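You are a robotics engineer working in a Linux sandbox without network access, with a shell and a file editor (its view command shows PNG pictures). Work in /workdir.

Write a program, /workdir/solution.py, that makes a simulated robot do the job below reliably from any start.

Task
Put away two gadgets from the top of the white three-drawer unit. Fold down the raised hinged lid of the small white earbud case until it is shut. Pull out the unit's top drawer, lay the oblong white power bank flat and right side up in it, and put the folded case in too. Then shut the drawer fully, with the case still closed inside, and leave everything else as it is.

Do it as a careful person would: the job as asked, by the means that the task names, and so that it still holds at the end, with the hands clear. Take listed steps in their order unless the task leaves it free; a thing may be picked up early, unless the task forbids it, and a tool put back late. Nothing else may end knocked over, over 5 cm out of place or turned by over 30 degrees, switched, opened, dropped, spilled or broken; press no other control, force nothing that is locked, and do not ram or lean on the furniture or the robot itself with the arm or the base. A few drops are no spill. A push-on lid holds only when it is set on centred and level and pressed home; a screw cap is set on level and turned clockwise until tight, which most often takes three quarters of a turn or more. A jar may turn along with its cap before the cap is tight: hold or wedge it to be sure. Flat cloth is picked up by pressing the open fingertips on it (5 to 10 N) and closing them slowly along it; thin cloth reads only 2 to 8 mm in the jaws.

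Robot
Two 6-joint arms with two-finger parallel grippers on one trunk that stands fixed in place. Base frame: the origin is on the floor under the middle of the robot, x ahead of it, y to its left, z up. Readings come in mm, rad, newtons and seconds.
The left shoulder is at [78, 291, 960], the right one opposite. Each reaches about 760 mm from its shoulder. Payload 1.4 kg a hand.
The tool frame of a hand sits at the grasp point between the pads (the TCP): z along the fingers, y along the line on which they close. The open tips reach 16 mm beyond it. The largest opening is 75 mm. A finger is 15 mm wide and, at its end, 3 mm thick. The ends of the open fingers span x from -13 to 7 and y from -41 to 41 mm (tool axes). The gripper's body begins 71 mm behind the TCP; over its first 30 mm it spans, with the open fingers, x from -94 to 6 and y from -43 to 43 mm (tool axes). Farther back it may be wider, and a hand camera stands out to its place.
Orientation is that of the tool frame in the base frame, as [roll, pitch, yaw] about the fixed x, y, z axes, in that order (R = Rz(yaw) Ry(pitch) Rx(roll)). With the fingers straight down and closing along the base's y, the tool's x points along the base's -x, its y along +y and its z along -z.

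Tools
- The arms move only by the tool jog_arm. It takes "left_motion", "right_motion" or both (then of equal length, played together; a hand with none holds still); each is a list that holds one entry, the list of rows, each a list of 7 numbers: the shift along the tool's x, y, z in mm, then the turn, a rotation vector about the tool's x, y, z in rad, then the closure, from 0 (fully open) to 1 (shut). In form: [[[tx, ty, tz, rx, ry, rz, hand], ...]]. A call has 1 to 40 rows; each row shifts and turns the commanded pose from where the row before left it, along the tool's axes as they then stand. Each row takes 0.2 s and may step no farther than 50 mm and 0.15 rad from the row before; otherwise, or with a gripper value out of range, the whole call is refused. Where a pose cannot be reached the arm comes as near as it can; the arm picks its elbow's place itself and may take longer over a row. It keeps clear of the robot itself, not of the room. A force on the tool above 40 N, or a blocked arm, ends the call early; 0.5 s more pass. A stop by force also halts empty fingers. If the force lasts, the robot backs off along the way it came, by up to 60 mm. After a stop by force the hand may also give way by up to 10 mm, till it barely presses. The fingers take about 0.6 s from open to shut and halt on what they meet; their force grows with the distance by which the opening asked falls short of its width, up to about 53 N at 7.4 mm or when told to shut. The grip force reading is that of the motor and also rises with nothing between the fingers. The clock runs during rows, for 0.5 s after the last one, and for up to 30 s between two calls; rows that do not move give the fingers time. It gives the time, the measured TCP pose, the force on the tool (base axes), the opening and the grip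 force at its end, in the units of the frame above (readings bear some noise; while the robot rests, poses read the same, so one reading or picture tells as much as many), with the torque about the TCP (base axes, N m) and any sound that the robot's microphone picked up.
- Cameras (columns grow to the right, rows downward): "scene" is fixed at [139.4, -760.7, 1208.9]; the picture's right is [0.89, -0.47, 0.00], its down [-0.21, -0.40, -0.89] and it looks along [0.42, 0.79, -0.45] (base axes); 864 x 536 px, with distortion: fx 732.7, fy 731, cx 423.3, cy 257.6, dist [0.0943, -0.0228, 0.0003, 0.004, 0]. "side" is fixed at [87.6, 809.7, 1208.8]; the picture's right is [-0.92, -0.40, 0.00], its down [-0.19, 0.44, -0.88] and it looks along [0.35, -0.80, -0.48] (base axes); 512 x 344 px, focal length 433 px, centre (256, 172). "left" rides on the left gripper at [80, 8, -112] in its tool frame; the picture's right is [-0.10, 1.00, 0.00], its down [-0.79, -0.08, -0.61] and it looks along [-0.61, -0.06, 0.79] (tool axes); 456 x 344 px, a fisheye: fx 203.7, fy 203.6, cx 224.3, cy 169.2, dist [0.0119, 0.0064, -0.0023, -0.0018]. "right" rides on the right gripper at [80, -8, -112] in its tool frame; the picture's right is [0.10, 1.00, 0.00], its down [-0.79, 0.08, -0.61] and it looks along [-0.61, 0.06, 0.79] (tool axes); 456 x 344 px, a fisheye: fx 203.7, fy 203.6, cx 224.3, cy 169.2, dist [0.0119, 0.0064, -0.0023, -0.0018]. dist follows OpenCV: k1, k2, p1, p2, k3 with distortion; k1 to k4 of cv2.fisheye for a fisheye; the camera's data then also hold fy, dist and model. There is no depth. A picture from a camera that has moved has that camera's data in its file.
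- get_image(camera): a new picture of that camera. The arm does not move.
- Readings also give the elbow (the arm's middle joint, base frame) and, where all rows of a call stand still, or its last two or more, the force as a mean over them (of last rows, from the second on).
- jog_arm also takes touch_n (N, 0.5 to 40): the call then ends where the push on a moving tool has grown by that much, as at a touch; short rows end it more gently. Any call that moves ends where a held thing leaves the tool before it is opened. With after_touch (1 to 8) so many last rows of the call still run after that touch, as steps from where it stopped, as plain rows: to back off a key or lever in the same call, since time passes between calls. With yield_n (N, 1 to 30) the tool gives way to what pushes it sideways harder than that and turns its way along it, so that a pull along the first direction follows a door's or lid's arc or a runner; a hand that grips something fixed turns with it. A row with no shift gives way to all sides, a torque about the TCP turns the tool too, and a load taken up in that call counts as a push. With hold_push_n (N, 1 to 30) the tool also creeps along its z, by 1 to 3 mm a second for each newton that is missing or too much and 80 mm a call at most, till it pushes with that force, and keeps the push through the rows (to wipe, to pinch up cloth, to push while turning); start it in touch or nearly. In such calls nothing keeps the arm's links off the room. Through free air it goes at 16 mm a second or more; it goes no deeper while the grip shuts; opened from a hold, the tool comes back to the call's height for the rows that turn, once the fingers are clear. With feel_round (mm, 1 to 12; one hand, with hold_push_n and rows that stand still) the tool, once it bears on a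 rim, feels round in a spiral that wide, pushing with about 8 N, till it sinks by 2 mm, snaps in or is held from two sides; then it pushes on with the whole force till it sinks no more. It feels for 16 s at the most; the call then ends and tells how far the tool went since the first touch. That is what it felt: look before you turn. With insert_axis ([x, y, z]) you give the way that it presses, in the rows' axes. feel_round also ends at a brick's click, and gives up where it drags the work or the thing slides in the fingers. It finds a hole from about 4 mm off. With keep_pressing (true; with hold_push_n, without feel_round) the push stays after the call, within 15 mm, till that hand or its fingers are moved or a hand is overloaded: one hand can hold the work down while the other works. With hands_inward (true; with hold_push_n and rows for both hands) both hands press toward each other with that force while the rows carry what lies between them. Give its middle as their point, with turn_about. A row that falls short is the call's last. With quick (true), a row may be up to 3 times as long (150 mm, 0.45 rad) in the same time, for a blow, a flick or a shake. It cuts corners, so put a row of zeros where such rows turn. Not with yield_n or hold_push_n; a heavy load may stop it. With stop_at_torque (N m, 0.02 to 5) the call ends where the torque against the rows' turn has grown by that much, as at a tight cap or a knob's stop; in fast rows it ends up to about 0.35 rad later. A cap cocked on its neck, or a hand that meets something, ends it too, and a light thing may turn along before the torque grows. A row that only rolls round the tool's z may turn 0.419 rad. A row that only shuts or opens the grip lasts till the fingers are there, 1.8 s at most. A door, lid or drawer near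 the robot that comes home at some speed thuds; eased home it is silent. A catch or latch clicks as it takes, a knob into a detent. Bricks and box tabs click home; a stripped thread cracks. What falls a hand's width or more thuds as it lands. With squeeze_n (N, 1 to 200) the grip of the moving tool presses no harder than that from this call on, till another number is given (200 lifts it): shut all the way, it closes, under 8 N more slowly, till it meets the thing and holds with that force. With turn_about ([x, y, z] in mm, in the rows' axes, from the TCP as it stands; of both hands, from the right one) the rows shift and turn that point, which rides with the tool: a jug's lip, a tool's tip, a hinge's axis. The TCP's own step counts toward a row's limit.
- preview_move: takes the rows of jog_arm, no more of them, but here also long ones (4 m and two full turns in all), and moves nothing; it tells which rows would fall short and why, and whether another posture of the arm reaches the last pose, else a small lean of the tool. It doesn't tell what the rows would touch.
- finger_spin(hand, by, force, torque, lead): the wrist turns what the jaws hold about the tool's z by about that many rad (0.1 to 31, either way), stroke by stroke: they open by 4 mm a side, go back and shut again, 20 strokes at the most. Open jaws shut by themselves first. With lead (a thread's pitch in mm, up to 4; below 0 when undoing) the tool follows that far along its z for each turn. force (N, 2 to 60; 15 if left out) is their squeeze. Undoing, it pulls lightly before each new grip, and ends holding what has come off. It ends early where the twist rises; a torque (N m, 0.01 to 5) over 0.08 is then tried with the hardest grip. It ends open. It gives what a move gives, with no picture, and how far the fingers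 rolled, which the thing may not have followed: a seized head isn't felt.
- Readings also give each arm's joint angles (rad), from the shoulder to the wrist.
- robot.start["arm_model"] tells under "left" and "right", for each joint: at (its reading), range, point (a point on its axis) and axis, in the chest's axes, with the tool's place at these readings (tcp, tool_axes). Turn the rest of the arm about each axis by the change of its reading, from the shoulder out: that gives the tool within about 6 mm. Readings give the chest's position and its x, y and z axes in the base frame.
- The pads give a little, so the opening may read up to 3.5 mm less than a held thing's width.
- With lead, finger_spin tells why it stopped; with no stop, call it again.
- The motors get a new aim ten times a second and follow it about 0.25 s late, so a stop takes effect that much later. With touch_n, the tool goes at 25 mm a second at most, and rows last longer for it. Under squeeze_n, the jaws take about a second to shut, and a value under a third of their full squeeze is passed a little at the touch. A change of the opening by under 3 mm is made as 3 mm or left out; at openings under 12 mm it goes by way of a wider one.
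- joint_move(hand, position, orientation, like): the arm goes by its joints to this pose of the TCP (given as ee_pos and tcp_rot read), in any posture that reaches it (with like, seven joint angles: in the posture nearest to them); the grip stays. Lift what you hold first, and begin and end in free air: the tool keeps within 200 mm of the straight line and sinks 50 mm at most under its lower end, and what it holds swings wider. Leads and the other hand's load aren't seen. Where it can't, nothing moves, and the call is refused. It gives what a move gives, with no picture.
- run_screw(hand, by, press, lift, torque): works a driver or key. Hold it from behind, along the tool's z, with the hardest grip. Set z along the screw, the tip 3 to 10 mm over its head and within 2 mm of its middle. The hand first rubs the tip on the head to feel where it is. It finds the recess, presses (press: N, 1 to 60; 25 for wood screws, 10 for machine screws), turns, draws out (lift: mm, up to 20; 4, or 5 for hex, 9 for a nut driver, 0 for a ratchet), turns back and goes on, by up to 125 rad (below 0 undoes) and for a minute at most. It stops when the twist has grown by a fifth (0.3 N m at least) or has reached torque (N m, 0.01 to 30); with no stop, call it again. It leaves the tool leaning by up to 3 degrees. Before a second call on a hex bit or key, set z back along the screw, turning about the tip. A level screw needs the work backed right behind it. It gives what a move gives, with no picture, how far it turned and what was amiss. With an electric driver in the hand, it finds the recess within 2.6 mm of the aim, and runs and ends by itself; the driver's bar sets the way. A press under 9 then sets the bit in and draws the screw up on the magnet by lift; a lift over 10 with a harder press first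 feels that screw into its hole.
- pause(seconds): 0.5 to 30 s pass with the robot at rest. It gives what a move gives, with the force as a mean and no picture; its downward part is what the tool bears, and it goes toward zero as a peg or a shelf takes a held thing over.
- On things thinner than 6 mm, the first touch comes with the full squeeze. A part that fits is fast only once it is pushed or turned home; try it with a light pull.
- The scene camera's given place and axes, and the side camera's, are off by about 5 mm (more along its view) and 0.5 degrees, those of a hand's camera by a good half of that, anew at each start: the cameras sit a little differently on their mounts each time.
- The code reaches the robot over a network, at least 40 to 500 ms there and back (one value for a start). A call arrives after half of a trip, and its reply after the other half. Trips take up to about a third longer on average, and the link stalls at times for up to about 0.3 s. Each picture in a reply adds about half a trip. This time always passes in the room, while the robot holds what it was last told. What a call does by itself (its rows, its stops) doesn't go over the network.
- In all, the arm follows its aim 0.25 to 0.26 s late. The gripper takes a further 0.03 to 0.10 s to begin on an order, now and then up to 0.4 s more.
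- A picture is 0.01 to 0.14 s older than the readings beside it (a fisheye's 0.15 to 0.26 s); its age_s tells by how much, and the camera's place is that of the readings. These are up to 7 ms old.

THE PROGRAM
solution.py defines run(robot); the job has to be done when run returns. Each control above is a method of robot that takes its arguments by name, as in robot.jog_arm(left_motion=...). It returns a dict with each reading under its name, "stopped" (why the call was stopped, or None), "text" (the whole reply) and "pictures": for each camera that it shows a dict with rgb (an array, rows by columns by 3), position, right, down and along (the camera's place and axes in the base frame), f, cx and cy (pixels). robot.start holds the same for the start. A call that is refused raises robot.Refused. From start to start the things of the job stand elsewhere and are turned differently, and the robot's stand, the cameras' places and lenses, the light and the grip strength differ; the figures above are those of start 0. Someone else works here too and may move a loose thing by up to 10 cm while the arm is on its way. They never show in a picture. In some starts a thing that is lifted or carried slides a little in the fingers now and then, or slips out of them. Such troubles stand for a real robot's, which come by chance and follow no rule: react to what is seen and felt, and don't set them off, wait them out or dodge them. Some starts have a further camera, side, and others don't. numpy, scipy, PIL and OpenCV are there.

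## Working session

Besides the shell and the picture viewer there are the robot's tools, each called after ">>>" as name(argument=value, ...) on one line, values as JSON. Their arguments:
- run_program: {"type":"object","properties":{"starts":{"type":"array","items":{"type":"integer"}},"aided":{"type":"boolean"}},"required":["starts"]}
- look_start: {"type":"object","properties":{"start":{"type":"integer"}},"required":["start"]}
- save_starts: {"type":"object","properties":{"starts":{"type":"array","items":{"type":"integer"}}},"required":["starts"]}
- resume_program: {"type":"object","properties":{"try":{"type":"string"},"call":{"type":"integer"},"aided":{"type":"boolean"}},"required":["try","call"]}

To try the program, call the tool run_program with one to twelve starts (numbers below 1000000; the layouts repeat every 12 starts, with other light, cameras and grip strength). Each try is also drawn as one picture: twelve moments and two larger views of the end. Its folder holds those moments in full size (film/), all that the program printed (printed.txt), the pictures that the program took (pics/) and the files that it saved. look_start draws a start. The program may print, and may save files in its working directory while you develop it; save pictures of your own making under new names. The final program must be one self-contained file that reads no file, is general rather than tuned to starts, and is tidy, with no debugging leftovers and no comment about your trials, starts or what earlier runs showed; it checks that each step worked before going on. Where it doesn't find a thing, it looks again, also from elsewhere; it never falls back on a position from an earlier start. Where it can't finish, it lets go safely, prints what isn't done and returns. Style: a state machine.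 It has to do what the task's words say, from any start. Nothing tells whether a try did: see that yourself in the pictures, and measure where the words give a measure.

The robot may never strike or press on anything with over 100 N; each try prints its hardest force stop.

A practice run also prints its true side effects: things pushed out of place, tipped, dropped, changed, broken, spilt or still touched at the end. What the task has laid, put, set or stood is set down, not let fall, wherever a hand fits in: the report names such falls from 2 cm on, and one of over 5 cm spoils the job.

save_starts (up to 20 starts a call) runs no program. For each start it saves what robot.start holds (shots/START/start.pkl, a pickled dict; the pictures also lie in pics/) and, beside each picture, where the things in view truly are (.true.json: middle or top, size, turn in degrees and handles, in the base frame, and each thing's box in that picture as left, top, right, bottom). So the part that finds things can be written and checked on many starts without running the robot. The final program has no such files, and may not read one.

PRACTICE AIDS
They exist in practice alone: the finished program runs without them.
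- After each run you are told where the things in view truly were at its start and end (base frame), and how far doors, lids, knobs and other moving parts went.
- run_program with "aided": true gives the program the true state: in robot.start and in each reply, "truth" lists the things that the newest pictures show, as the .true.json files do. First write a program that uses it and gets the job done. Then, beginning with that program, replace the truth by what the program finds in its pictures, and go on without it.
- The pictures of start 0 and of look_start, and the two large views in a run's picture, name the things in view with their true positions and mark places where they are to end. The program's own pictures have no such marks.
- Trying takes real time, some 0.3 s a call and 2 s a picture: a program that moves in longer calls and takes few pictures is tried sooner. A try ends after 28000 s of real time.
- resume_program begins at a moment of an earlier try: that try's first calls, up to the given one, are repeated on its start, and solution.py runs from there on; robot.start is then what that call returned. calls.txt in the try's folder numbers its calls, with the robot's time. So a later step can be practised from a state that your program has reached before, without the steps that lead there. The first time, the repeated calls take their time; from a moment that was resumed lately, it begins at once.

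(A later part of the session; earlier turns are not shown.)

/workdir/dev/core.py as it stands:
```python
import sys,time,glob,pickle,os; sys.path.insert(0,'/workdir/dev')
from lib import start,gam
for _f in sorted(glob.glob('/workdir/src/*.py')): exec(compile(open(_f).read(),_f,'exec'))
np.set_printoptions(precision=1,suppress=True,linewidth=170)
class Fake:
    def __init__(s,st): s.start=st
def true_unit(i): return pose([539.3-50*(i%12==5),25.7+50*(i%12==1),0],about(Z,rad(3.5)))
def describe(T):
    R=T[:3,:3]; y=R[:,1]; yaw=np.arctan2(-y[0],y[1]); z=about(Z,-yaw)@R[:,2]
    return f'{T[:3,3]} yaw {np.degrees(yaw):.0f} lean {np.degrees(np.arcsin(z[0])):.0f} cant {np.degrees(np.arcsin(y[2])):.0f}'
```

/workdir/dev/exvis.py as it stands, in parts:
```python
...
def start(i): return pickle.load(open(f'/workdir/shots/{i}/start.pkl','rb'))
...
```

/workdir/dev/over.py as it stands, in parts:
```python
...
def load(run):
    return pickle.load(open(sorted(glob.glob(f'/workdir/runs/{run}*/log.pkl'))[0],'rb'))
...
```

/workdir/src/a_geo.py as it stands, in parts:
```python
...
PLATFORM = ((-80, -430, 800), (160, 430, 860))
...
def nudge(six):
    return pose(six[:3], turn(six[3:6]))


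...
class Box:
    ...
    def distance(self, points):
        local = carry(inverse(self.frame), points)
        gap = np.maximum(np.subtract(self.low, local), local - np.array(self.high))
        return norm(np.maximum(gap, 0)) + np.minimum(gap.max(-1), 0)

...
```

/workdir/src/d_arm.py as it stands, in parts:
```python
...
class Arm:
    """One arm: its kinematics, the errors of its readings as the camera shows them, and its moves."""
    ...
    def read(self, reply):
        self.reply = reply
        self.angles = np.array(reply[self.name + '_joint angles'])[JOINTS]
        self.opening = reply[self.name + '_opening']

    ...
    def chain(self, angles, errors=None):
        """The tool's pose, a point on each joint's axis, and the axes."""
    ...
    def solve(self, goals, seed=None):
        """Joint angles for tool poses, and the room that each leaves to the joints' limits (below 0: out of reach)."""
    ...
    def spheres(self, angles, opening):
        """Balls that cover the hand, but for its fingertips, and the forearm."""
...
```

View /workdir/view/a.png

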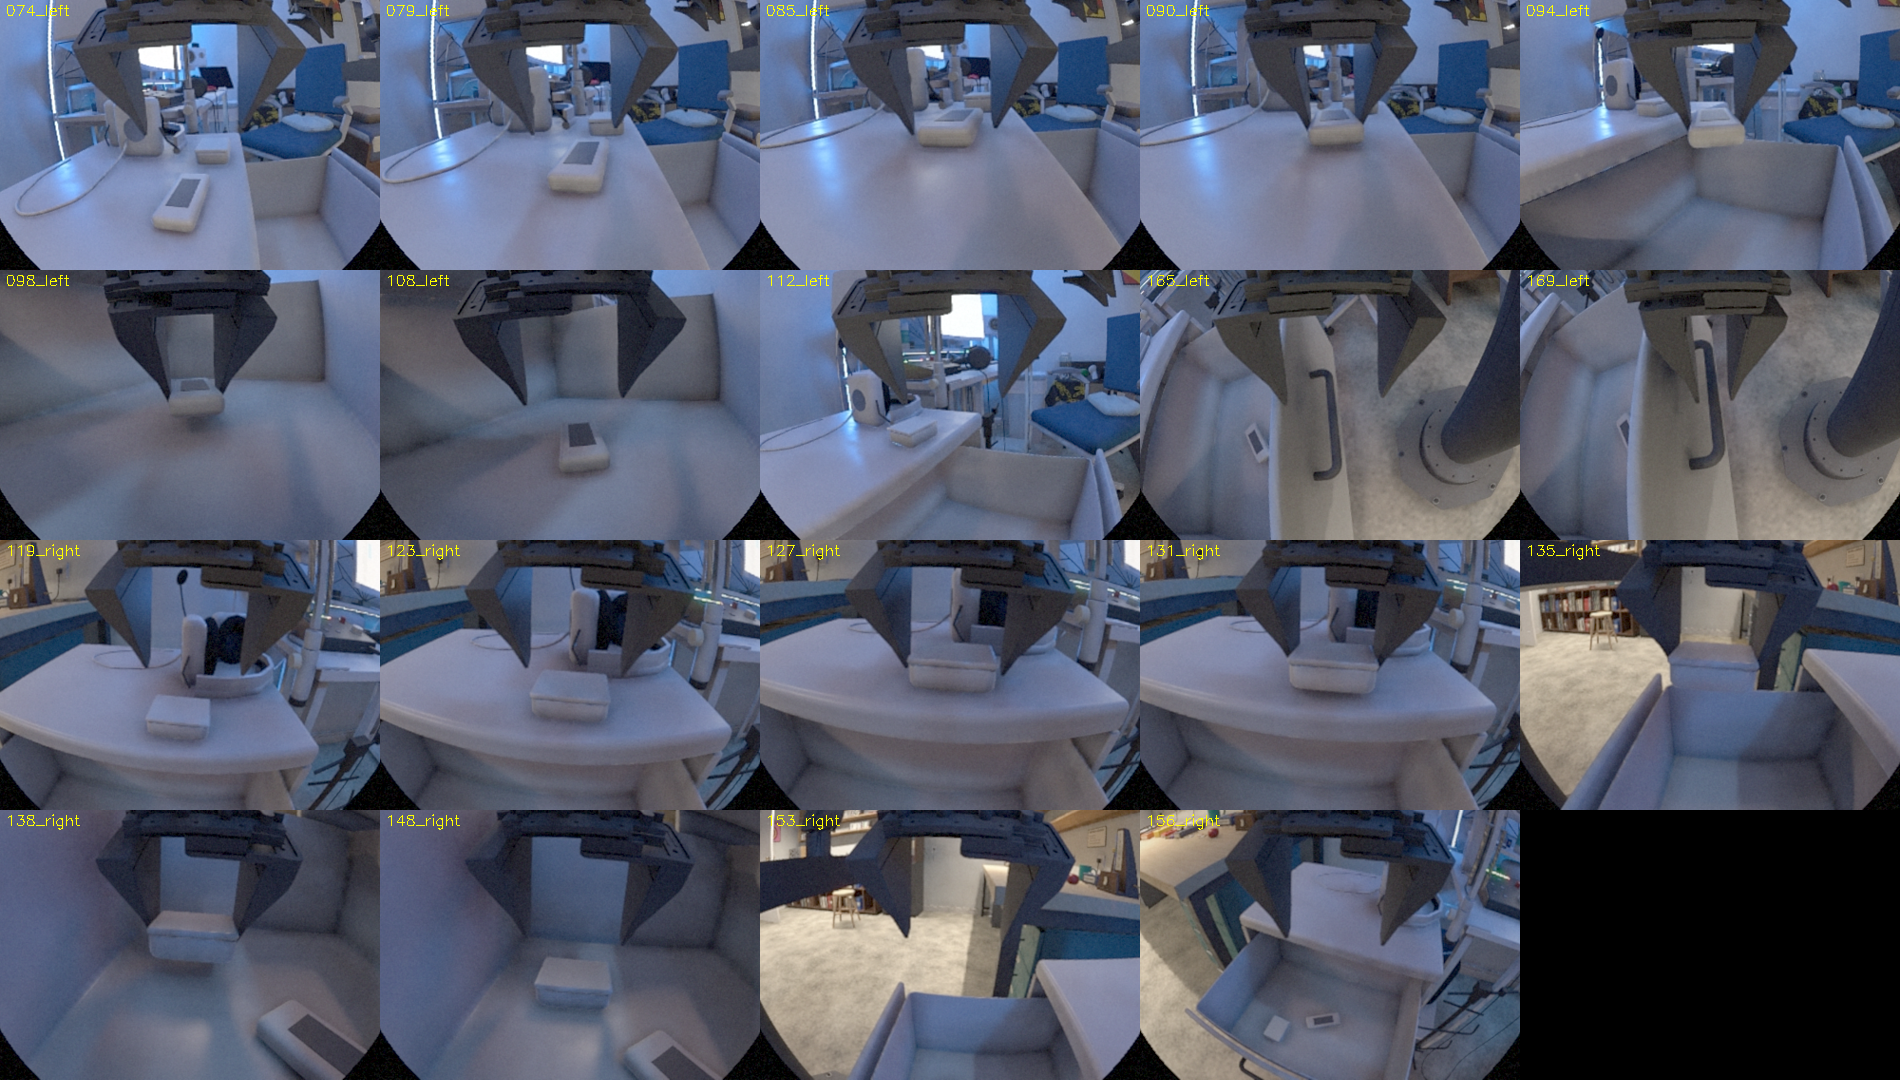

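```bash
cd /workdir; cat > dev/t_lag.py <<'E'
exec(open('/workdir/dev/core.py').read())
def table(run):
    D=pickle.load(open(glob.glob(f'/workdir/runs/{run}*/log.pkl')[0],'rb'))
    st=D['start']; arms={h:Arm(Fake(st),h) for h in('left','right')}; cmd={h:arms[h].pose for h in arms}; head={h:np.zeros(6) for h in arms}; qc={h:arms[h].angles for h in arms}; out=[]
    for i,(n,k,r) in enumerate(D['log'],1):
        if n!='jog_arm': continue
        h='left' if 'left_motion' in k else 'right'; rows=k[h+'_motion'][0]; A=arms[h]; before=A.angles; C=[]
        for w in rows: cmd[h]=cmd[h]@nudge(np.array(w)); C.append(cmd[h])
        A.read(r); Q=A.solve(np.array(C),(A.angles+before)/2)[0]
        for q in Q:
            m=np.abs(q-qc[h])>.004; head[h]=np.where(m,np.sign(q-qc[h]),head[h]); qc[h]=np.where(m,q,qc[h])
        nxt=D['log'][i] if i<len(D['log']) else None
        q1=A.angles
        if nxt and nxt[0]=='pause': A.read(nxt[2])
        out.append(dict(i=i,h=h,cmd=cmd[h],q=A.angles,q1=q1,aim=Q[-1],head=head[h].copy(),moved=A.angles-before,pose=A.pose,F=np.array(r[h+'_force']),rows=len(rows),arm=A))
        if r['stopped']: cmd[h]=A.pose
    return out
if __name__=='__main__':
  for h in('left','right'):
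    for o in table(sys.argv[1]):
        if o['h']==h: print(o['i'],h[0],o['rows'],'q',(o['q']*100).round().astype(int),'mv',(o['moved']*1000).round().astype(int),'lag',((o['aim']-o['q'])*1000).round().astype(int),'creep',((o['q']-o['q1'])*1000).round().astype(int)[1:4],o['pose'][:3,3]-o['cmd'][:3,3],o['F'])
E
python3 dev/t_lag.py 006 | tr -s ' '
```

```text
1 l 9 q [ 3 4 200 109 157 3] mv [-432 -95 340 -262 -4 -426] lag [ -3 -12 11 -7 -9 -6] creep [0 0 0] [ 1.1 0.7 -0.1] [ 2.2 -1.4 1.4]
23 l 11 q [ 56 61 149 83 165 37] mv [ 529 561 -506 -260 75 334] lag [ 4 9 -4 0 4 4] creep [0 0 0] [0.1 1.4 2.5] [-2.9 2.2 0.8]
26 l 2 q [ 56 61 149 83 165 37] mv [0 0 0 0 0 0] lag [ 4 9 -4 0 4 4] creep [0 0 0] [0.1 1.4 2.5] [-1.7 1.3 0.5]
27 l 18 q [ 79 103 113 90 203 -74] mv [ 227 422 -363 61 381 -1109] lag [ 2 12 -5 0 6 -9] creep [0 0 0] [-0.2 -0. 3.4] [-3.8 5.6 1.5]
28 l 9 q [ 78 135 110 59 203 -75] mv [ -5 325 -31 -303 2 -7] lag [ -1 15 -11 -3 4 -3] creep [2 0 0] [-0.7 -0.6 4.1] [-4. 4.7 2.9]
31 l 2 q [ 78 136 109 59 203 -75] mv [ 2 3 -7 1 1 0] lag [-3 12 -4 -4 3 -3] creep [0 0 0] [-0.1 -2.3 4.2] [-3.5 4. 2.3]
32 l 7 q [ 75 152 91 59 203 -78] mv [ -35 169 -180 -1 -7 -33] lag [ -1 20 -22 7 -4 -4] creep [0 0 0] [ 0.4 -0.6 5.3] [-4.3 3.2 3.5]
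35 l 8 q [ 73 166 74 61 203 -81] mv [ -23 135 -168 22 2 -24] lag [ -2 28 -40 15 -10 -4] creep [0 0 0] [-0. 0.1 6. ] [-4.9 4.2 4.1]
36 l 2 q [ 72 166 73 60 203 -81] mv [ -2 5 -14 -10 2 0] lag [ 0 23 -26 25 -12 -4] creep [0 0 0] [ 4.5 -2.2 6.8] [ 1.1 -1.9 1. ]
39 l 27 q [109 132 158 29 203 -40] mv [ 365 -344 852 -311 0 408] lag [ 15 -9 4 32 -50 14] creep [0 0 0] [13.3 1.7 -0. ] [ 4.1 -2.3 -3.9]
40 l 2 q [110 132 159 30 203 -39] mv [11 -3 9 2 -2 11] lag [ 13 -9 3 29 -48 13] creep [0 0 0] [12.1 1.9 0. ] [ 3.6 -0.2 -2.7]
41 l 2 q [111 132 160 30 203 -38] mv [ 8 -2 5 2 -2 8] lag [ 14 -9 6 26 -46 16] creep [0 0 0] [12.5 1.6 0. ] [ 3.1 -0.2 -2.1]
42 l 2 q [112 131 160 30 203 -37] mv [ 9 -2 5 0 0 11] lag [ 14 -10 8 25 -46 15] creep [0 0 0] [12.9 0.8 0.1] [ 3.6 -1.2 -2. ]
43 l 2 q [112 132 160 30 203 -37] mv [-2 2 0 -2 6 -2] lag [ 3 0 -1 3 -6 2] creep [0 0 0] [1.6 0.9 0.4] [0.2 1.6 0.4]
44 l 2 q [111 132 160 30 203 -37] mv [-1 0 0 2 0 0] lag [ 4 0 -1 1 -6 2] creep [0 0 0] [1.7 1.5 0.5] [-0.6 0.5 0.4]
45 l 9 q [116 117 169 39 203 -31] mv [ 48 -145 86 96 -2 59] lag [ 20 -43 15 27 -6 17] creep [0 0 0] [ 6.1 6.1 -13.1] [ 2.7 -3.9 -5.7]
46 l 2 q [116 117 169 39 202 -30] mv [ 0 0 0 1 -7 6] lag [ 20 -43 15 26 1 11] creep [0 0 0] [ 4.9 5.9 -13.7] [ 2. -1.6 -2.2]
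49 l 10 q [115 69 178 77 202 -32] mv [ -12 -478 89 379 -2 -13] lag [ 15 -24 -21 38 -4 18] creep [0 0 0] [ 3.9 6.6 -12. ] [ 2. -3. -2.8]
50 l 18 q [ 55 68 141 91 167 32] mv [-604 -18 -367 140 -351 637] lag [ 3 -25 -14 25 -8 17] creep [0 0 0] [ 1. 3.4 -13.5] [-1.7 1.3 -2.7]
55 l 2 q [ 55 68 141 91 167 32] mv [0 0 0 0 0 0] lag [ 3 -25 -14 25 -8 17] creep [0 0 0] [ 1. 3.4 -13.5] [-0.4 0. -1.9]
56 l 16 q [ 25 107 108 56 95 -86] mv [ -295 391 -328 -356 -717 -1174] lag [ 2 -16 20 1 -4 -5] creep [0 0 0] [ 3.9 0.4 -2.4] [-6.5 1.1 2. ]
57 l 4 q [ 25 106 111 52 96 -86] mv [ 2 -3 26 -32 3 -7] lag [ 3 -25 28 2 6 2] creep [0 0 0] [ 5. -0.4 -4.2] [ 0.7 -0.8 0.5]
60 l 2 q [ 25 106 111 53 96 -86] mv [-2 0 0 4 0 0] lag [ 5 -25 28 -2 6 2] creep [0 0 0] [ 4.6 0.9 -4.5] [-0.7 0. 0.1]
61 l 7 q [ 26 130 82 59 95 -86] mv [ 4 232 -286 61 -8 7] lag [ 4 -25 53 -19 -2 5] creep [2 0 0] [6.9 1.2 0.6] [-1.8 0.8 2.2]
64 l 8 q [ 25 137 79 56 94 -86] mv [ -2 73 -31 -33 -7 -9] lag [ 6 -23 60 -36 4 2] creep [0 0 0] [6. 1.6 3.4] [-7.8 2.3 4.4]
65 l 7 q [ 25 134 76 65 94 -87] mv [ -2 -33 -30 91 -4 -3] lag [ 6 -65 61 -14 0 1] creep [0 0 0] [ 1.6 3. -18.5] [ 5.3 -0.5 -1.9]
66 l 9 q [ 25 134 85 53 95 -86] mv [ 2 5 87 -119 12 10] lag [ 7 -16 52 -36 6 5] creep [0 0 0] [5.6 1.7 4.8] [-10.6 2.1 5.4]
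69 l 2 q [ 25 135 84 52 94 -86] mv [ 0 7 -12 -5 -7 2] lag [ 7 -23 64 -31 13 3] creep [0 0 0] [ 8. -0.1 5.3] [-4.3 1.1 3.1]
70 l 6 q [ 25 135 80 59 94 -86] mv [ -2 6 -35 62 0 0] lag [ 6 -67 61 -17 6 8] creep [-1 0 0] [ 0.1 2.6 -19.7] [13.7 -3. -5.6]
73 l 14 q [ 53 85 194 -30 130 -31] mv [ 278 -505 1140 -888 362 543] lag [ 14 -49 18 -4 15 12] creep [0 0 0] [ -1.6 6.5 -17.8] [ 2.6 -1.3 -4. ]
76 l 17 q [ 54 166 141 -59 131 -31] mv [ 7 808 -534 -284 5 5] lag [ 11 -22 38 -35 9 11] creep [0 0 0] [ 1.7 3.7 -6.7] [-1.6 1.3 2.4]
79 l 6 q [ 54 174 130 -59 131 -30] mv [ 2 84 -112 0 3 5] lag [ 10 -12 44 -27 5 7] creep [0 0 0] [ 9.3 -0.9 0.2] [-4.1 3.4 8.9]
80 l 2 q [ 54 175 127 -58 131 -30] mv [ 0 12 -28 1 0 0] lag [ 10 -7 52 -25 5 7] creep [0 0 0] [14.7 -4.1 4.4] [-5.3 4.7 13.2]
81 l 2 q [ 53 176 125 -58 131 -30] mv [ -4 11 -19 2 -6 0] lag [ 14 -2 51 -24 11 7] creep [0 0 0] [17.4 -4.6 7.1] [-7.7 6.8 16.2]
82 l 2 q [ 53 177 120 -55 130 -30] mv [ -3 10 -45 31 -6 0] lag [ 7 -20 53 -27 8 4] creep [0 0 0] [ 8.1 -1.8 -1.2] [-2.7 3.5 5. ]
83 l 2 q [ 53 177 120 -56 131 -30] mv [-2 0 0 -5 11 0] lag [ 9 -20 53 -22 -3 4] creep [0 0 0] [10.7 -0.1 -0.8] [-2.8 2.9 5.2]
84 l 8 q [ 53 160 139 -57 131 -30] mv [ 0 -173 190 -10 3 4] lag [ 8 -49 48 -20 6 6] creep [0 0 0] [ -1.9 5.3 -15.6] [ 4.4 -0.9 -6.8]
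85 l 2 q [ 53 160 139 -56 131 -30] mv [ 0 0 0 3 -2 -2] lag [ 8 -49 48 -23 8 8] creep [0 0 0] [ -2.6 5.4 -15.9] [-0.4 0.3 -0.2]
88 l 14 q [ 52 72 183 -10 131 -30] mv [ -4 -883 434 463 -3 0] lag [ 12 -42 8 11 12 10] creep [0 0 0] [ 1. 4.9 -16. ] [ 0.2 1.7 -2.9]
91 l 14 q [ 4 12 196 112 159 2] mv [-487 -595 131 1220 284 319] lag [ 0 -27 -7 34 8 7] creep [0 0 0] [ 5. -1.3 -9.1] [ 5.7 -1.3 0.2]
133 l 2 q [ 4 12 196 112 160 2] mv [-3 -5 4 2 2 2] lag [ 3 -22 -11 32 6 5] creep [0 0 0] [ 3.5 -0.3 -8.6] [ 1.7 -0.5 -0.4]
134 l 18 q [114 63 186 65 195 -39] mv [1101 510 -98 -467 355 -408] lag [ 15 -11 -7 20 6 4] creep [0 0 0] [ 3.5 2.8 -5.7] [-0.7 2.5 0.6]
135 l 8 q [114 103 182 29 195 -38] mv [ 9 408 -47 -366 -4 12] lag [ 9 -17 16 6 -3 4] creep [0 0 0] [ 4.2 -0.9 -3.8] [-0.8 2. 3. ]
138 l 2 q [114 104 182 29 195 -38] mv [ 0 3 -2 0 0 -2] lag [ 9 -20 18 6 -3 6] creep [0 0 0] [ 4.3 -0.9 -4.6] [-2. 3.4 2.9]
139 l 6 q [110 117 176 20 194 -43] mv [-45 135 -57 -91 -2 -54] lag [ 6 -14 9 11 -4 5] creep [0 0 0] [ 3.1 0.2 -3.8] [-2.1 2.2 2.2]
142 l 8 q [107 128 168 16 194 -46] mv [-28 108 -74 -42 0 -28] lag [ 4 -19 19 6 -8 1] creep [0 0 0] [ 3.3 -1.2 -4.4] [-2. 0.8 3. ]
143 l 2 q [107 129 167 16 195 -45] mv [ -2 5 -10 6 2 5] lag [ 6 -24 29 0 -10 -4] creep [0 0 0] [ 4.5 -1.7 -5. ] [-1. -1.4 1. ]
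146 l 27 q [ 68 155 98 39 186 -87] mv [-388 262 -698 228 -91 -420] lag [-12 -28 42 -48 13 -38] creep [0 0 0] [-9.3 -3.6 -7.2] [-5.1 0.1 3.2]
147 l 2 q [ 68 156 94 41 185 -88] mv [ -7 14 -35 19 -1 -6] lag [-10 -30 48 -52 12 -38] creep [0 0 0] [-8.4 -3.3 -6.8] [-7.8 1.7 4.3]
148 l 2 q [ 67 158 91 42 185 -88] mv [ -3 14 -30 16 -2 -5] lag [-12 -31 48 -52 13 -38] creep [0 0 0] [-9.5 -4.1 -7.4] [-7.8 2.1 5.2]
149 l 2 q [ 67 159 88 44 185 -89] mv [ -5 12 -30 16 0 -5] lag [-13 -31 49 -52 11 -38] creep [0 0 0] [-9.4 -4.2 -7. ] [-6.8 1.5 3.5]
150 l 2 q [ 66 160 86 45 185 -89] mv [ -4 11 -24 12 -2 -4] lag [-14 -29 43 -49 11 -40] creep [0 0 0] [-10.6 -4.5 -7.4] [-7.4 2.5 4.6]
151 l 2 q [ 66 161 82 49 184 -90] mv [ -5 15 -38 35 -10 -1] lag [-14 -32 51 -68 20 -44] creep [0 0 0] [-13.3 -4.4 -7.9] [-9.8 1.6 5.7]
152 l 2 q [ 66 163 78 52 183 -90] mv [ -2 13 -34 31 -9 0] lag [-18 -32 56 -83 27 -50] creep [0 0 0] [-16.8 -5.7 -8.1] [-12.2 3.6 6.9]
153 l 2 q [ 65 164 76 54 183 -90] mv [ -2 10 -24 23 -5 0] lag [-21 -30 50 -90 31 -55] creep [0 0 0] [-20.4 -6. -8.6] [-11.8 2.6 7.5]
154 l 2 q [ 65 166 72 58 182 -90] mv [ -1 18 -42 37 -7 0] lag [ -26 -35 62 -112 36 -60] creep [0 0 0] [-24.3 -7.3 -9.2] [-11.3 2.3 8.3]
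155 l 2 q [ 66 166 69 61 182 -89] mv [ 3 10 -30 29 -2 5] lag [ 3 -28 38 -18 4 -1] creep [0 0 0] [-0.4 1.6 -5.6] [-1.6 1.7 1.6]
156 l 2 q [ 65 167 67 61 182 -89] mv [ -2 7 -15 7 0 2] lag [ 5 -35 53 -25 4 -3] creep [0 0 0] [ 0.9 1.9 -5.7] [-3.1 1.9 2.8]
157 l 9 q [ 68 142 99 56 182 -86] mv [ 28 -248 312 -59 7 24] lag [ 9 -57 54 -7 7 10] creep [0 0 0] [ 2. 3.2 -15.9] [ 5. -2.9 -3.5]
158 l 2 q [ 69 142 99 57 182 -86] mv [ 9 -3 7 16 -2 7] lag [ 0 -54 47 -23 9 3] creep [0 0 0] [ -4.8 2.3 -16.3] [ 2.6 -3.1 -3.3]
161 l 10 q [ 69 104 106 90 182 -86] mv [ 2 -377 68 326 0 2] lag [ 8 -43 7 14 8 5] creep [0 0 0] [ 0.4 3.5 -19.1] [-0.1 -0.6 -1.2]
162 l 20 q [ 55 68 140 93 167 33] mv [-141 -363 337 35 -152 1187] lag [ -2 -36 6 21 -8 6] creep [0 0 0] [ 3.2 -1.3 -13. ] [ 4.8 -3.7 -0.8]
165 l 11 q [ 4 12 194 114 160 2] mv [-508 -566 546 209 -71 -311] lag [ -7 -25 -5 34 -11 -7] creep [0 0 0] [ 5.7 -0.4 -8.2] [-1.6 -0.5 -0.6]
2 r 10 q [ 61 70 134 90 163 29] mv [-111 492 -239 -458 70 -433] lag [-6 12 -3 -7 4 -4] creep [0 0 0] [-2.9 2. 4.3] [-3.9 -1.4 0.3]
5 r 2 q [ 61 70 134 90 163 29] mv [0 0 0 0 0 0] lag [-6 12 -3 -7 4 -4] creep [0 0 0] [-2.9 2. 4.3] [-3.4 -2. -0.2]
6 r 9 q [ 53 93 122 19 194 37] mv [ -81 238 -124 -708 310 81] lag [ -1 17 -9 -11 10 7] creep [0 0 0] [-2.9 0.7 4.9] [-4.6 -3.1 0.2]
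7 r 4 q [ 54 94 120 19 195 38] mv [ 6 8 -11 0 4 5] lag [ 1 11 2 -11 8 2] creep [0 0 0] [-0.3 0.2 5.3] [-3.5 -2.6 0.8]
10 r 2 q [ 54 94 120 18 195 38] mv [ 0 0 0 -2 0 -2] lag [ 1 11 2 -9 8 4] creep [0 0 0] [0. 0.3 5.6] [-5.5 -3.7 1.8]
11 r 6 q [ 51 107 105 21 194 36] mv [ -25 131 -155 23 -11 -12] lag [ -3 16 -12 14 -6 -8] creep [0 0 0] [1. 2.2 7.6] [-4. -2. 0.5]
14 r 7 q [ 51 112 106 15 193 36] mv [ -3 44 16 -56 -5 -7] lag [-2 17 -5 -1 -1 -4] creep [0 0 0] [0.3 1.9 8. ] [ 4.4 3.3 -0.7]
15 r 16 q [ 57 100 146 -14 198 40] mv [ 62 -112 399 -293 51 47] lag [ 3 19 6 9 1 9] creep [0 0 0] [ 7.1 2.7 13.6] [-1.8 -1.6 3. ]
16 r 2 q [ 57 101 146 -16 198 40] mv [ 0 4 0 -14 0 0] lag [ 3 25 4 14 1 9] creep [0 0 0] [ 8.6 3.6 17.4] [-2.5 -2.5 4.5]
17 r 6 q [ 57 93 148 -8 199 40] mv [ -1 -79 13 80 5 0] lag [ 4 -17 1 12 2 4] creep [0 0 0] [ 0.8 -2. -7.6] [ 4.7 1.9 -1.9]
18 r 2 q [ 57 93 148 -7 199 40] mv [1 0 0 5 2 2] lag [ 3 -17 1 7 0 2] creep [0 0 0] [-0.1 -2.3 -8.2] [ 1.5 0.8 -1.4]
21 r 4 q [ 57 86 147 1 199 40] mv [ 0 -66 -7 84 -2 0] lag [ 3 -15 -13 10 9 4] creep [0 0 0] [ -3.2 -2.6 -12.1] [ 1.4 -0.7 -2.1]
22 r 15 q [ 7 -3 207 102 159 5] mv [-500 -895 598 1002 -398 -358] lag [-2 -8 7 5 -5 3] creep [0 0 0] [ 3. -0.3 -0.3] [ 1. 2.6 -1.5]
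92 r 2 q [ 7 -4 207 102 159 4] mv [-4 -6 5 2 -2 -2] lag [ 2 -2 2 3 -3 5] creep [0 0 0] [ 1.3 -1.2 -0.1] [ 1.1 0.7 -0.1]
93 r 15 q [ 54 87 134 28 189 44] mv [ 468 911 -733 -734 300 390] lag [ 6 11 -2 -8 3 5] creep [0 0 0] [ 0.6 -3. 4.4] [-4. -2.8 0.8]
94 r 4 q [ 54 89 136 25 188 44] mv [ 3 16 18 -34 -8 1] lag [ 3 15 9 -6 -2 4] creep [0 0 0] [ 4.5 -0.1 10.7] [-0.6 -0.4 3.2]
97 r 2 q [ 54 89 136 25 188 44] mv [2 0 0 0 0 0] lag [ 1 15 9 -6 -2 4] creep [0 0 0] [ 4. 0.9 10.7] [0.4 0. 1.3]
98 r 7 q [ 53 107 118 26 187 43] mv [ -7 176 -176 10 -6 -7] lag [ -3 16 6 -11 -1 -4] creep [0 0 0] [1.7 2.7 9.8] [-2.2 -1.3 2.6]
101 r 8 q [ 53 114 116 20 188 43] mv [ 0 77 -21 -65 6 2] lag [ -2 17 0 -11 7 -5] creep [-2 0 0] [0.1 3.3 8.1] [-4.6 -2.9 3.9]
104 r 2 q [ 53 114 116 19 188 43] mv [ 0 2 0 -1 0 -2] lag [ -2 15 0 -10 7 -3] creep [0 0 0] [-0.1 3.1 7. ] [-1.4 -0.8 1.8]
105 r 6 q [ 53 111 118 23 188 43] mv [ -2 -31 19 38 0 -1] lag [ -1 -21 -7 8 6 -2] creep [0 0 0] [ -4.7 -1.1 -13.2] [ 2.3 2.2 -2.5]
108 r 30 q [ 82 95 147 20 116 -74] mv [ 287 -165 293 -33 -719 -1163] lag [ 5 10 -7 -4 -8 -3] creep [0 0 0] [ 2. -3.2 2.4] [-3.2 -4.2 -0.3]
111 r 18 q [ 83 165 106 -10 116 -74] mv [ 8 702 -417 -298 0 -2] lag [ 0 14 -15 8 -11 -1] creep [0 0 0] [2.6 0.2 3.9] [-5. -4.3 4. ]
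114 r 8 q [ 82 176 90 -6 116 -74] mv [ -5 112 -152 38 -6 0] lag [-2 12 2 -8 -5 7] creep [0 0 0] [3.3 3.5 5.7] [-4.1 -4. 5.1]
115 r 2 q [ 82 177 88 -6 115 -74] mv [ 0 10 -21 5 -3 0] lag [-2 21 -1 -8 -2 7] creep [0 0 0] [4.8 5.9 9.6] [-3.8 -3.9 5.7]
116 r 2 q [ 82 178 86 -5 115 -73] mv [ 2 12 -26 7 -2 6] lag [-4 28 0 -9 0 1] creep [0 0 0] [ 5.9 9.4 13.6] [-3.9 -4.2 7.2]
117 r 2 q [ 83 178 86 -4 115 -73] mv [ 2 -1 -2 5 0 0] lag [-2 3 2 -5 0 1] creep [0 0 0] [-0.1 1.3 1.5] [2.1 1.2 0.1]
118 r 2 q [ 83 178 86 -4 115 -73] mv [ 0 0 0 0 0 -2] lag [-2 3 2 -5 0 3] creep [0 0 0] [-0.1 1.3 1.5] [0.3 0.4 0.4]
119 r 8 q [ 82 158 110 -8 115 -74] mv [ -2 -208 248 -31 -2 -2] lag [ -1 -17 11 -13 -3 7] creep [0 0 0] [-3.2 -4. -7.3] [ 2.7 2.1 -4. ]
120 r 2 q [ 82 158 110 -8 115 -74] mv [0 0 0 0 0 0] lag [ -1 -17 11 -13 -3 7] creep [0 0 0] [-3.2 -4. -7.3] [ 3.3 3.7 -4.2]
123 r 14 q [ 82 83 140 39 114 -74] mv [ -9 -747 297 462 -8 -5] lag [ 6 -18 5 -10 3 10] creep [-2 -3 3] [ 0.5 -4.2 -8.8] [-3.7 -3.5 -2.3]
127 r 16 q [ 66 65 139 80 166 30] mv [-159 -178 -14 411 516 1037] lag [ -5 -13 1 2 7 9] creep [0 0 0] [-2.3 2. -5.5] [ 5.2 5.6 -1.4]
132 r 12 q [ 8 -3 206 102 160 5] mv [-581 -682 670 220 -61 -246] lag [-6 -9 9 4 -5 -6] creep [0 0 0] [ 3.3 1. -0.1] [4.4 0.6 1.2]
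```

```bash
cd /workdir; python3 - <<'E'
import pickle,numpy as np
D=pickle.load(open('runs/006_start0/log.pkl','rb'))
n,k,r=D['log'][44]; print(np.round(k['left_motion'][0],2)); print(r['text'])
keys=set()
for i,(n,k,r) in enumerate(D['log'],1):
    for l in r['text'].split('\n'):
        key=l.split(':')[0]
        if key not in keys: keys.add(key); print(i,l[:200])
E
```

```text
[[ 2.93  0.49 -6.45  0.    0.01 -0.    0.68]
 [ 0.76  0.09 -9.33 -0.    0.   -0.    0.68]
 [ 0.75  0.1  -9.32 -0.    0.   -0.    0.68]
 [ 0.75  0.11 -9.32 -0.    0.   -0.    0.68]
 [ 0.75  0.12 -9.32 -0.    0.   -0.    0.68]
 [ 0.74  0.13 -9.31 -0.    0.   -0.    0.68]
 [ 0.45  0.08 -5.59 -0.    0.   -0.    0.68]
 [ 0.22  0.04 -2.79 -0.    0.   -0.    0.68]
 [ 0.07  0.01 -0.93 -0.    0.   -0.    0.68]]
t: 72.9
left_ee_pos: [267.2, 36.8, 632.9]
left_tcp_rot: [2.733, -0.241, 1.693]
left_force: [2.7, -3.9, -5.7]
left_ft_torque: [-0.04, 0.03, -0.05]
left_opening: 23.6
left_gripper_force: 0.2
left_joint angles: [1.162, 1.171, 0.0, 1.688, 0.393, 2.03, -0.311]
left_elbow: [163.7, 57.9, 1063.1]
left hand out of reach, approached as far as the arm can: row 7 (row 7: the arm would meet the robot's body; short by 5.0 mm and 0.0 rad)
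right_ee_pos: [293.3, -284.7, 923.7]
right_tcp_rot: [-3.128, 0.088, -3.119]
right_force: [2.0, 0.5, 0.0]
right_ft_torque: [-0.05, -0.03, -0.03]
right_opening: 74.8
right_gripper_force: 0.1
right_joint angles: [0.07, -0.035, 0.0, 2.072, 1.018, 1.59, 0.047]
right_elbow: [71.1, -298.9, 1224.1]
left joints allow a turn about the tool's z of: [0.0, -2.443]
chest position: [0.1, 0.1, 959.9]
chest axes: [[1.0, 0.0, 0.0], [0.0, 1.0, 0.0], [0.0, 0.0, 1.0]]
1 t: 3.2
1 left_ee_pos: [293.4, 291.9, 924.6]
1 left_tcp_rot: [3.138, 0.002, -3.14]
1 left_force: [2.2, -1.4, 1.4]
1 left_ft_torque: [0.07, 0.06, 0.02]
1 left_opening: 75.0
1 left_gripper_force: 0.1
1 left_joint angles: [0.031, 0.045, 0.0, 2.0, 1.094, 1.574, 0.033]
1 left_elbow: [92.0, 299.1, 1224.0]
1 right_ee_pos: [261.0, -82.2, 985.6]
1 right_tcp_rot: [3.131, 0.002, -3.141]
1 right_force: [0.0, 0.3, -0.1]
1 right_ft_torque: [-0.04, -0.01, 0.01]
1 right_opening: 75.0
1 right_gripper_force: 0.1
1 right_joint angles: [0.723, 0.204, 0.0, 1.578, 1.353, 1.564, 0.724]
1 right_elbow: [114.9, -251.0, 1218.0]
1 left joints allow a turn about the tool's z of: [2.269, -2.094]
1 chest position: [0.1, 0.1, 959.9]
1 chest axes: [[1.0, 0.0, 0.0], [0.0, 1.0, 0.0], [0.0, 0.0, 1.0]]
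1 heard: thud
2 right joints allow a turn about the tool's z of: [1.745, -2.443]
3 left_mean force: [3.18, -0.9, 0.68]
3 right_mean force: [-3.54, -1.98, 0.08]
4 taken
45 left hand out of reach, approached as far as the arm can: row 7 (row 7: the arm would meet the robot's body; short by 5.0 mm and 0.0 rad)
```

```bash
cd /workdir; python3 - <<'E'
exec(open('/workdir/dev/core.py').read())
A=Arm(Fake(start(0)),'left')
for q in ([1.162,1.171,1.688,0.393,2.03,-0.311],[1.12,1.32,1.60,.30,2.03,-.37],[1.161,1.148,1.67,.44,2.009,-.321],[1.164,.698,1.737,.829,2.009,-.316],[1.14,1.03,1.82,.29,1.95,-.38],[.53,1.76,1.25,-.58,1.31,-.3],[.82,1.78,.86,-.05,1.15,-.73]):
    q=np.array(q); c,r=A.spheres(q,24); d=Box(*PLATFORM).distance(c)-r; k=d.argmin(); print(A.chain(q)[0][:3,3],d.min().round(1),k,len(d),c[k],d[-5:], A.chain(q)[1][2])
E
```

```text
[267.4  37.3 632.9] 12.8 17 21 [214.8 -57.  844.1] [ 43.9  12.8 133.4  76.6  28.7] [ 164.7   58.5 1062.7]
[283.2  41.1 587.4] 25.9 20 21 [221.8 -34.1 861.6] [82.1 27.2 98.2 47.7 25.9] [ 180.2   51.8 1025.4]
[267.3  31.7 642.6] 15.7 17 21 [217.7 -62.7 855. ] [ 42.5  15.7 141.5  85.5  37.3] [ 164.    60.8 1068.2]
[265.3  33.4 802.7] 34.0 9 21 [208.5   2.1 867.1] [ 65.9 122.6 259.8 213.7 169.4] [ 135.1  125.8 1162.2]
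[269.2  28.9 655.8] 17.3 17 21 [216.4 -40.  878.4] [ 42.   17.3 166.7 109.   56.3] [ 163.    76.2 1095.8]
[471.4  23.9 467.5] 155.1 18 21 [351.  129.6 865.1] [292.8 211.1 155.1 164.7 183.2] [301.1 158.8 910.2]
[ 402.  -126.7  499.4] 103.9 18 21 [297.9  45.2 883.9] [250.4 179.5 103.9 124.6 149.3] [249.9  96.6 905. ]
```

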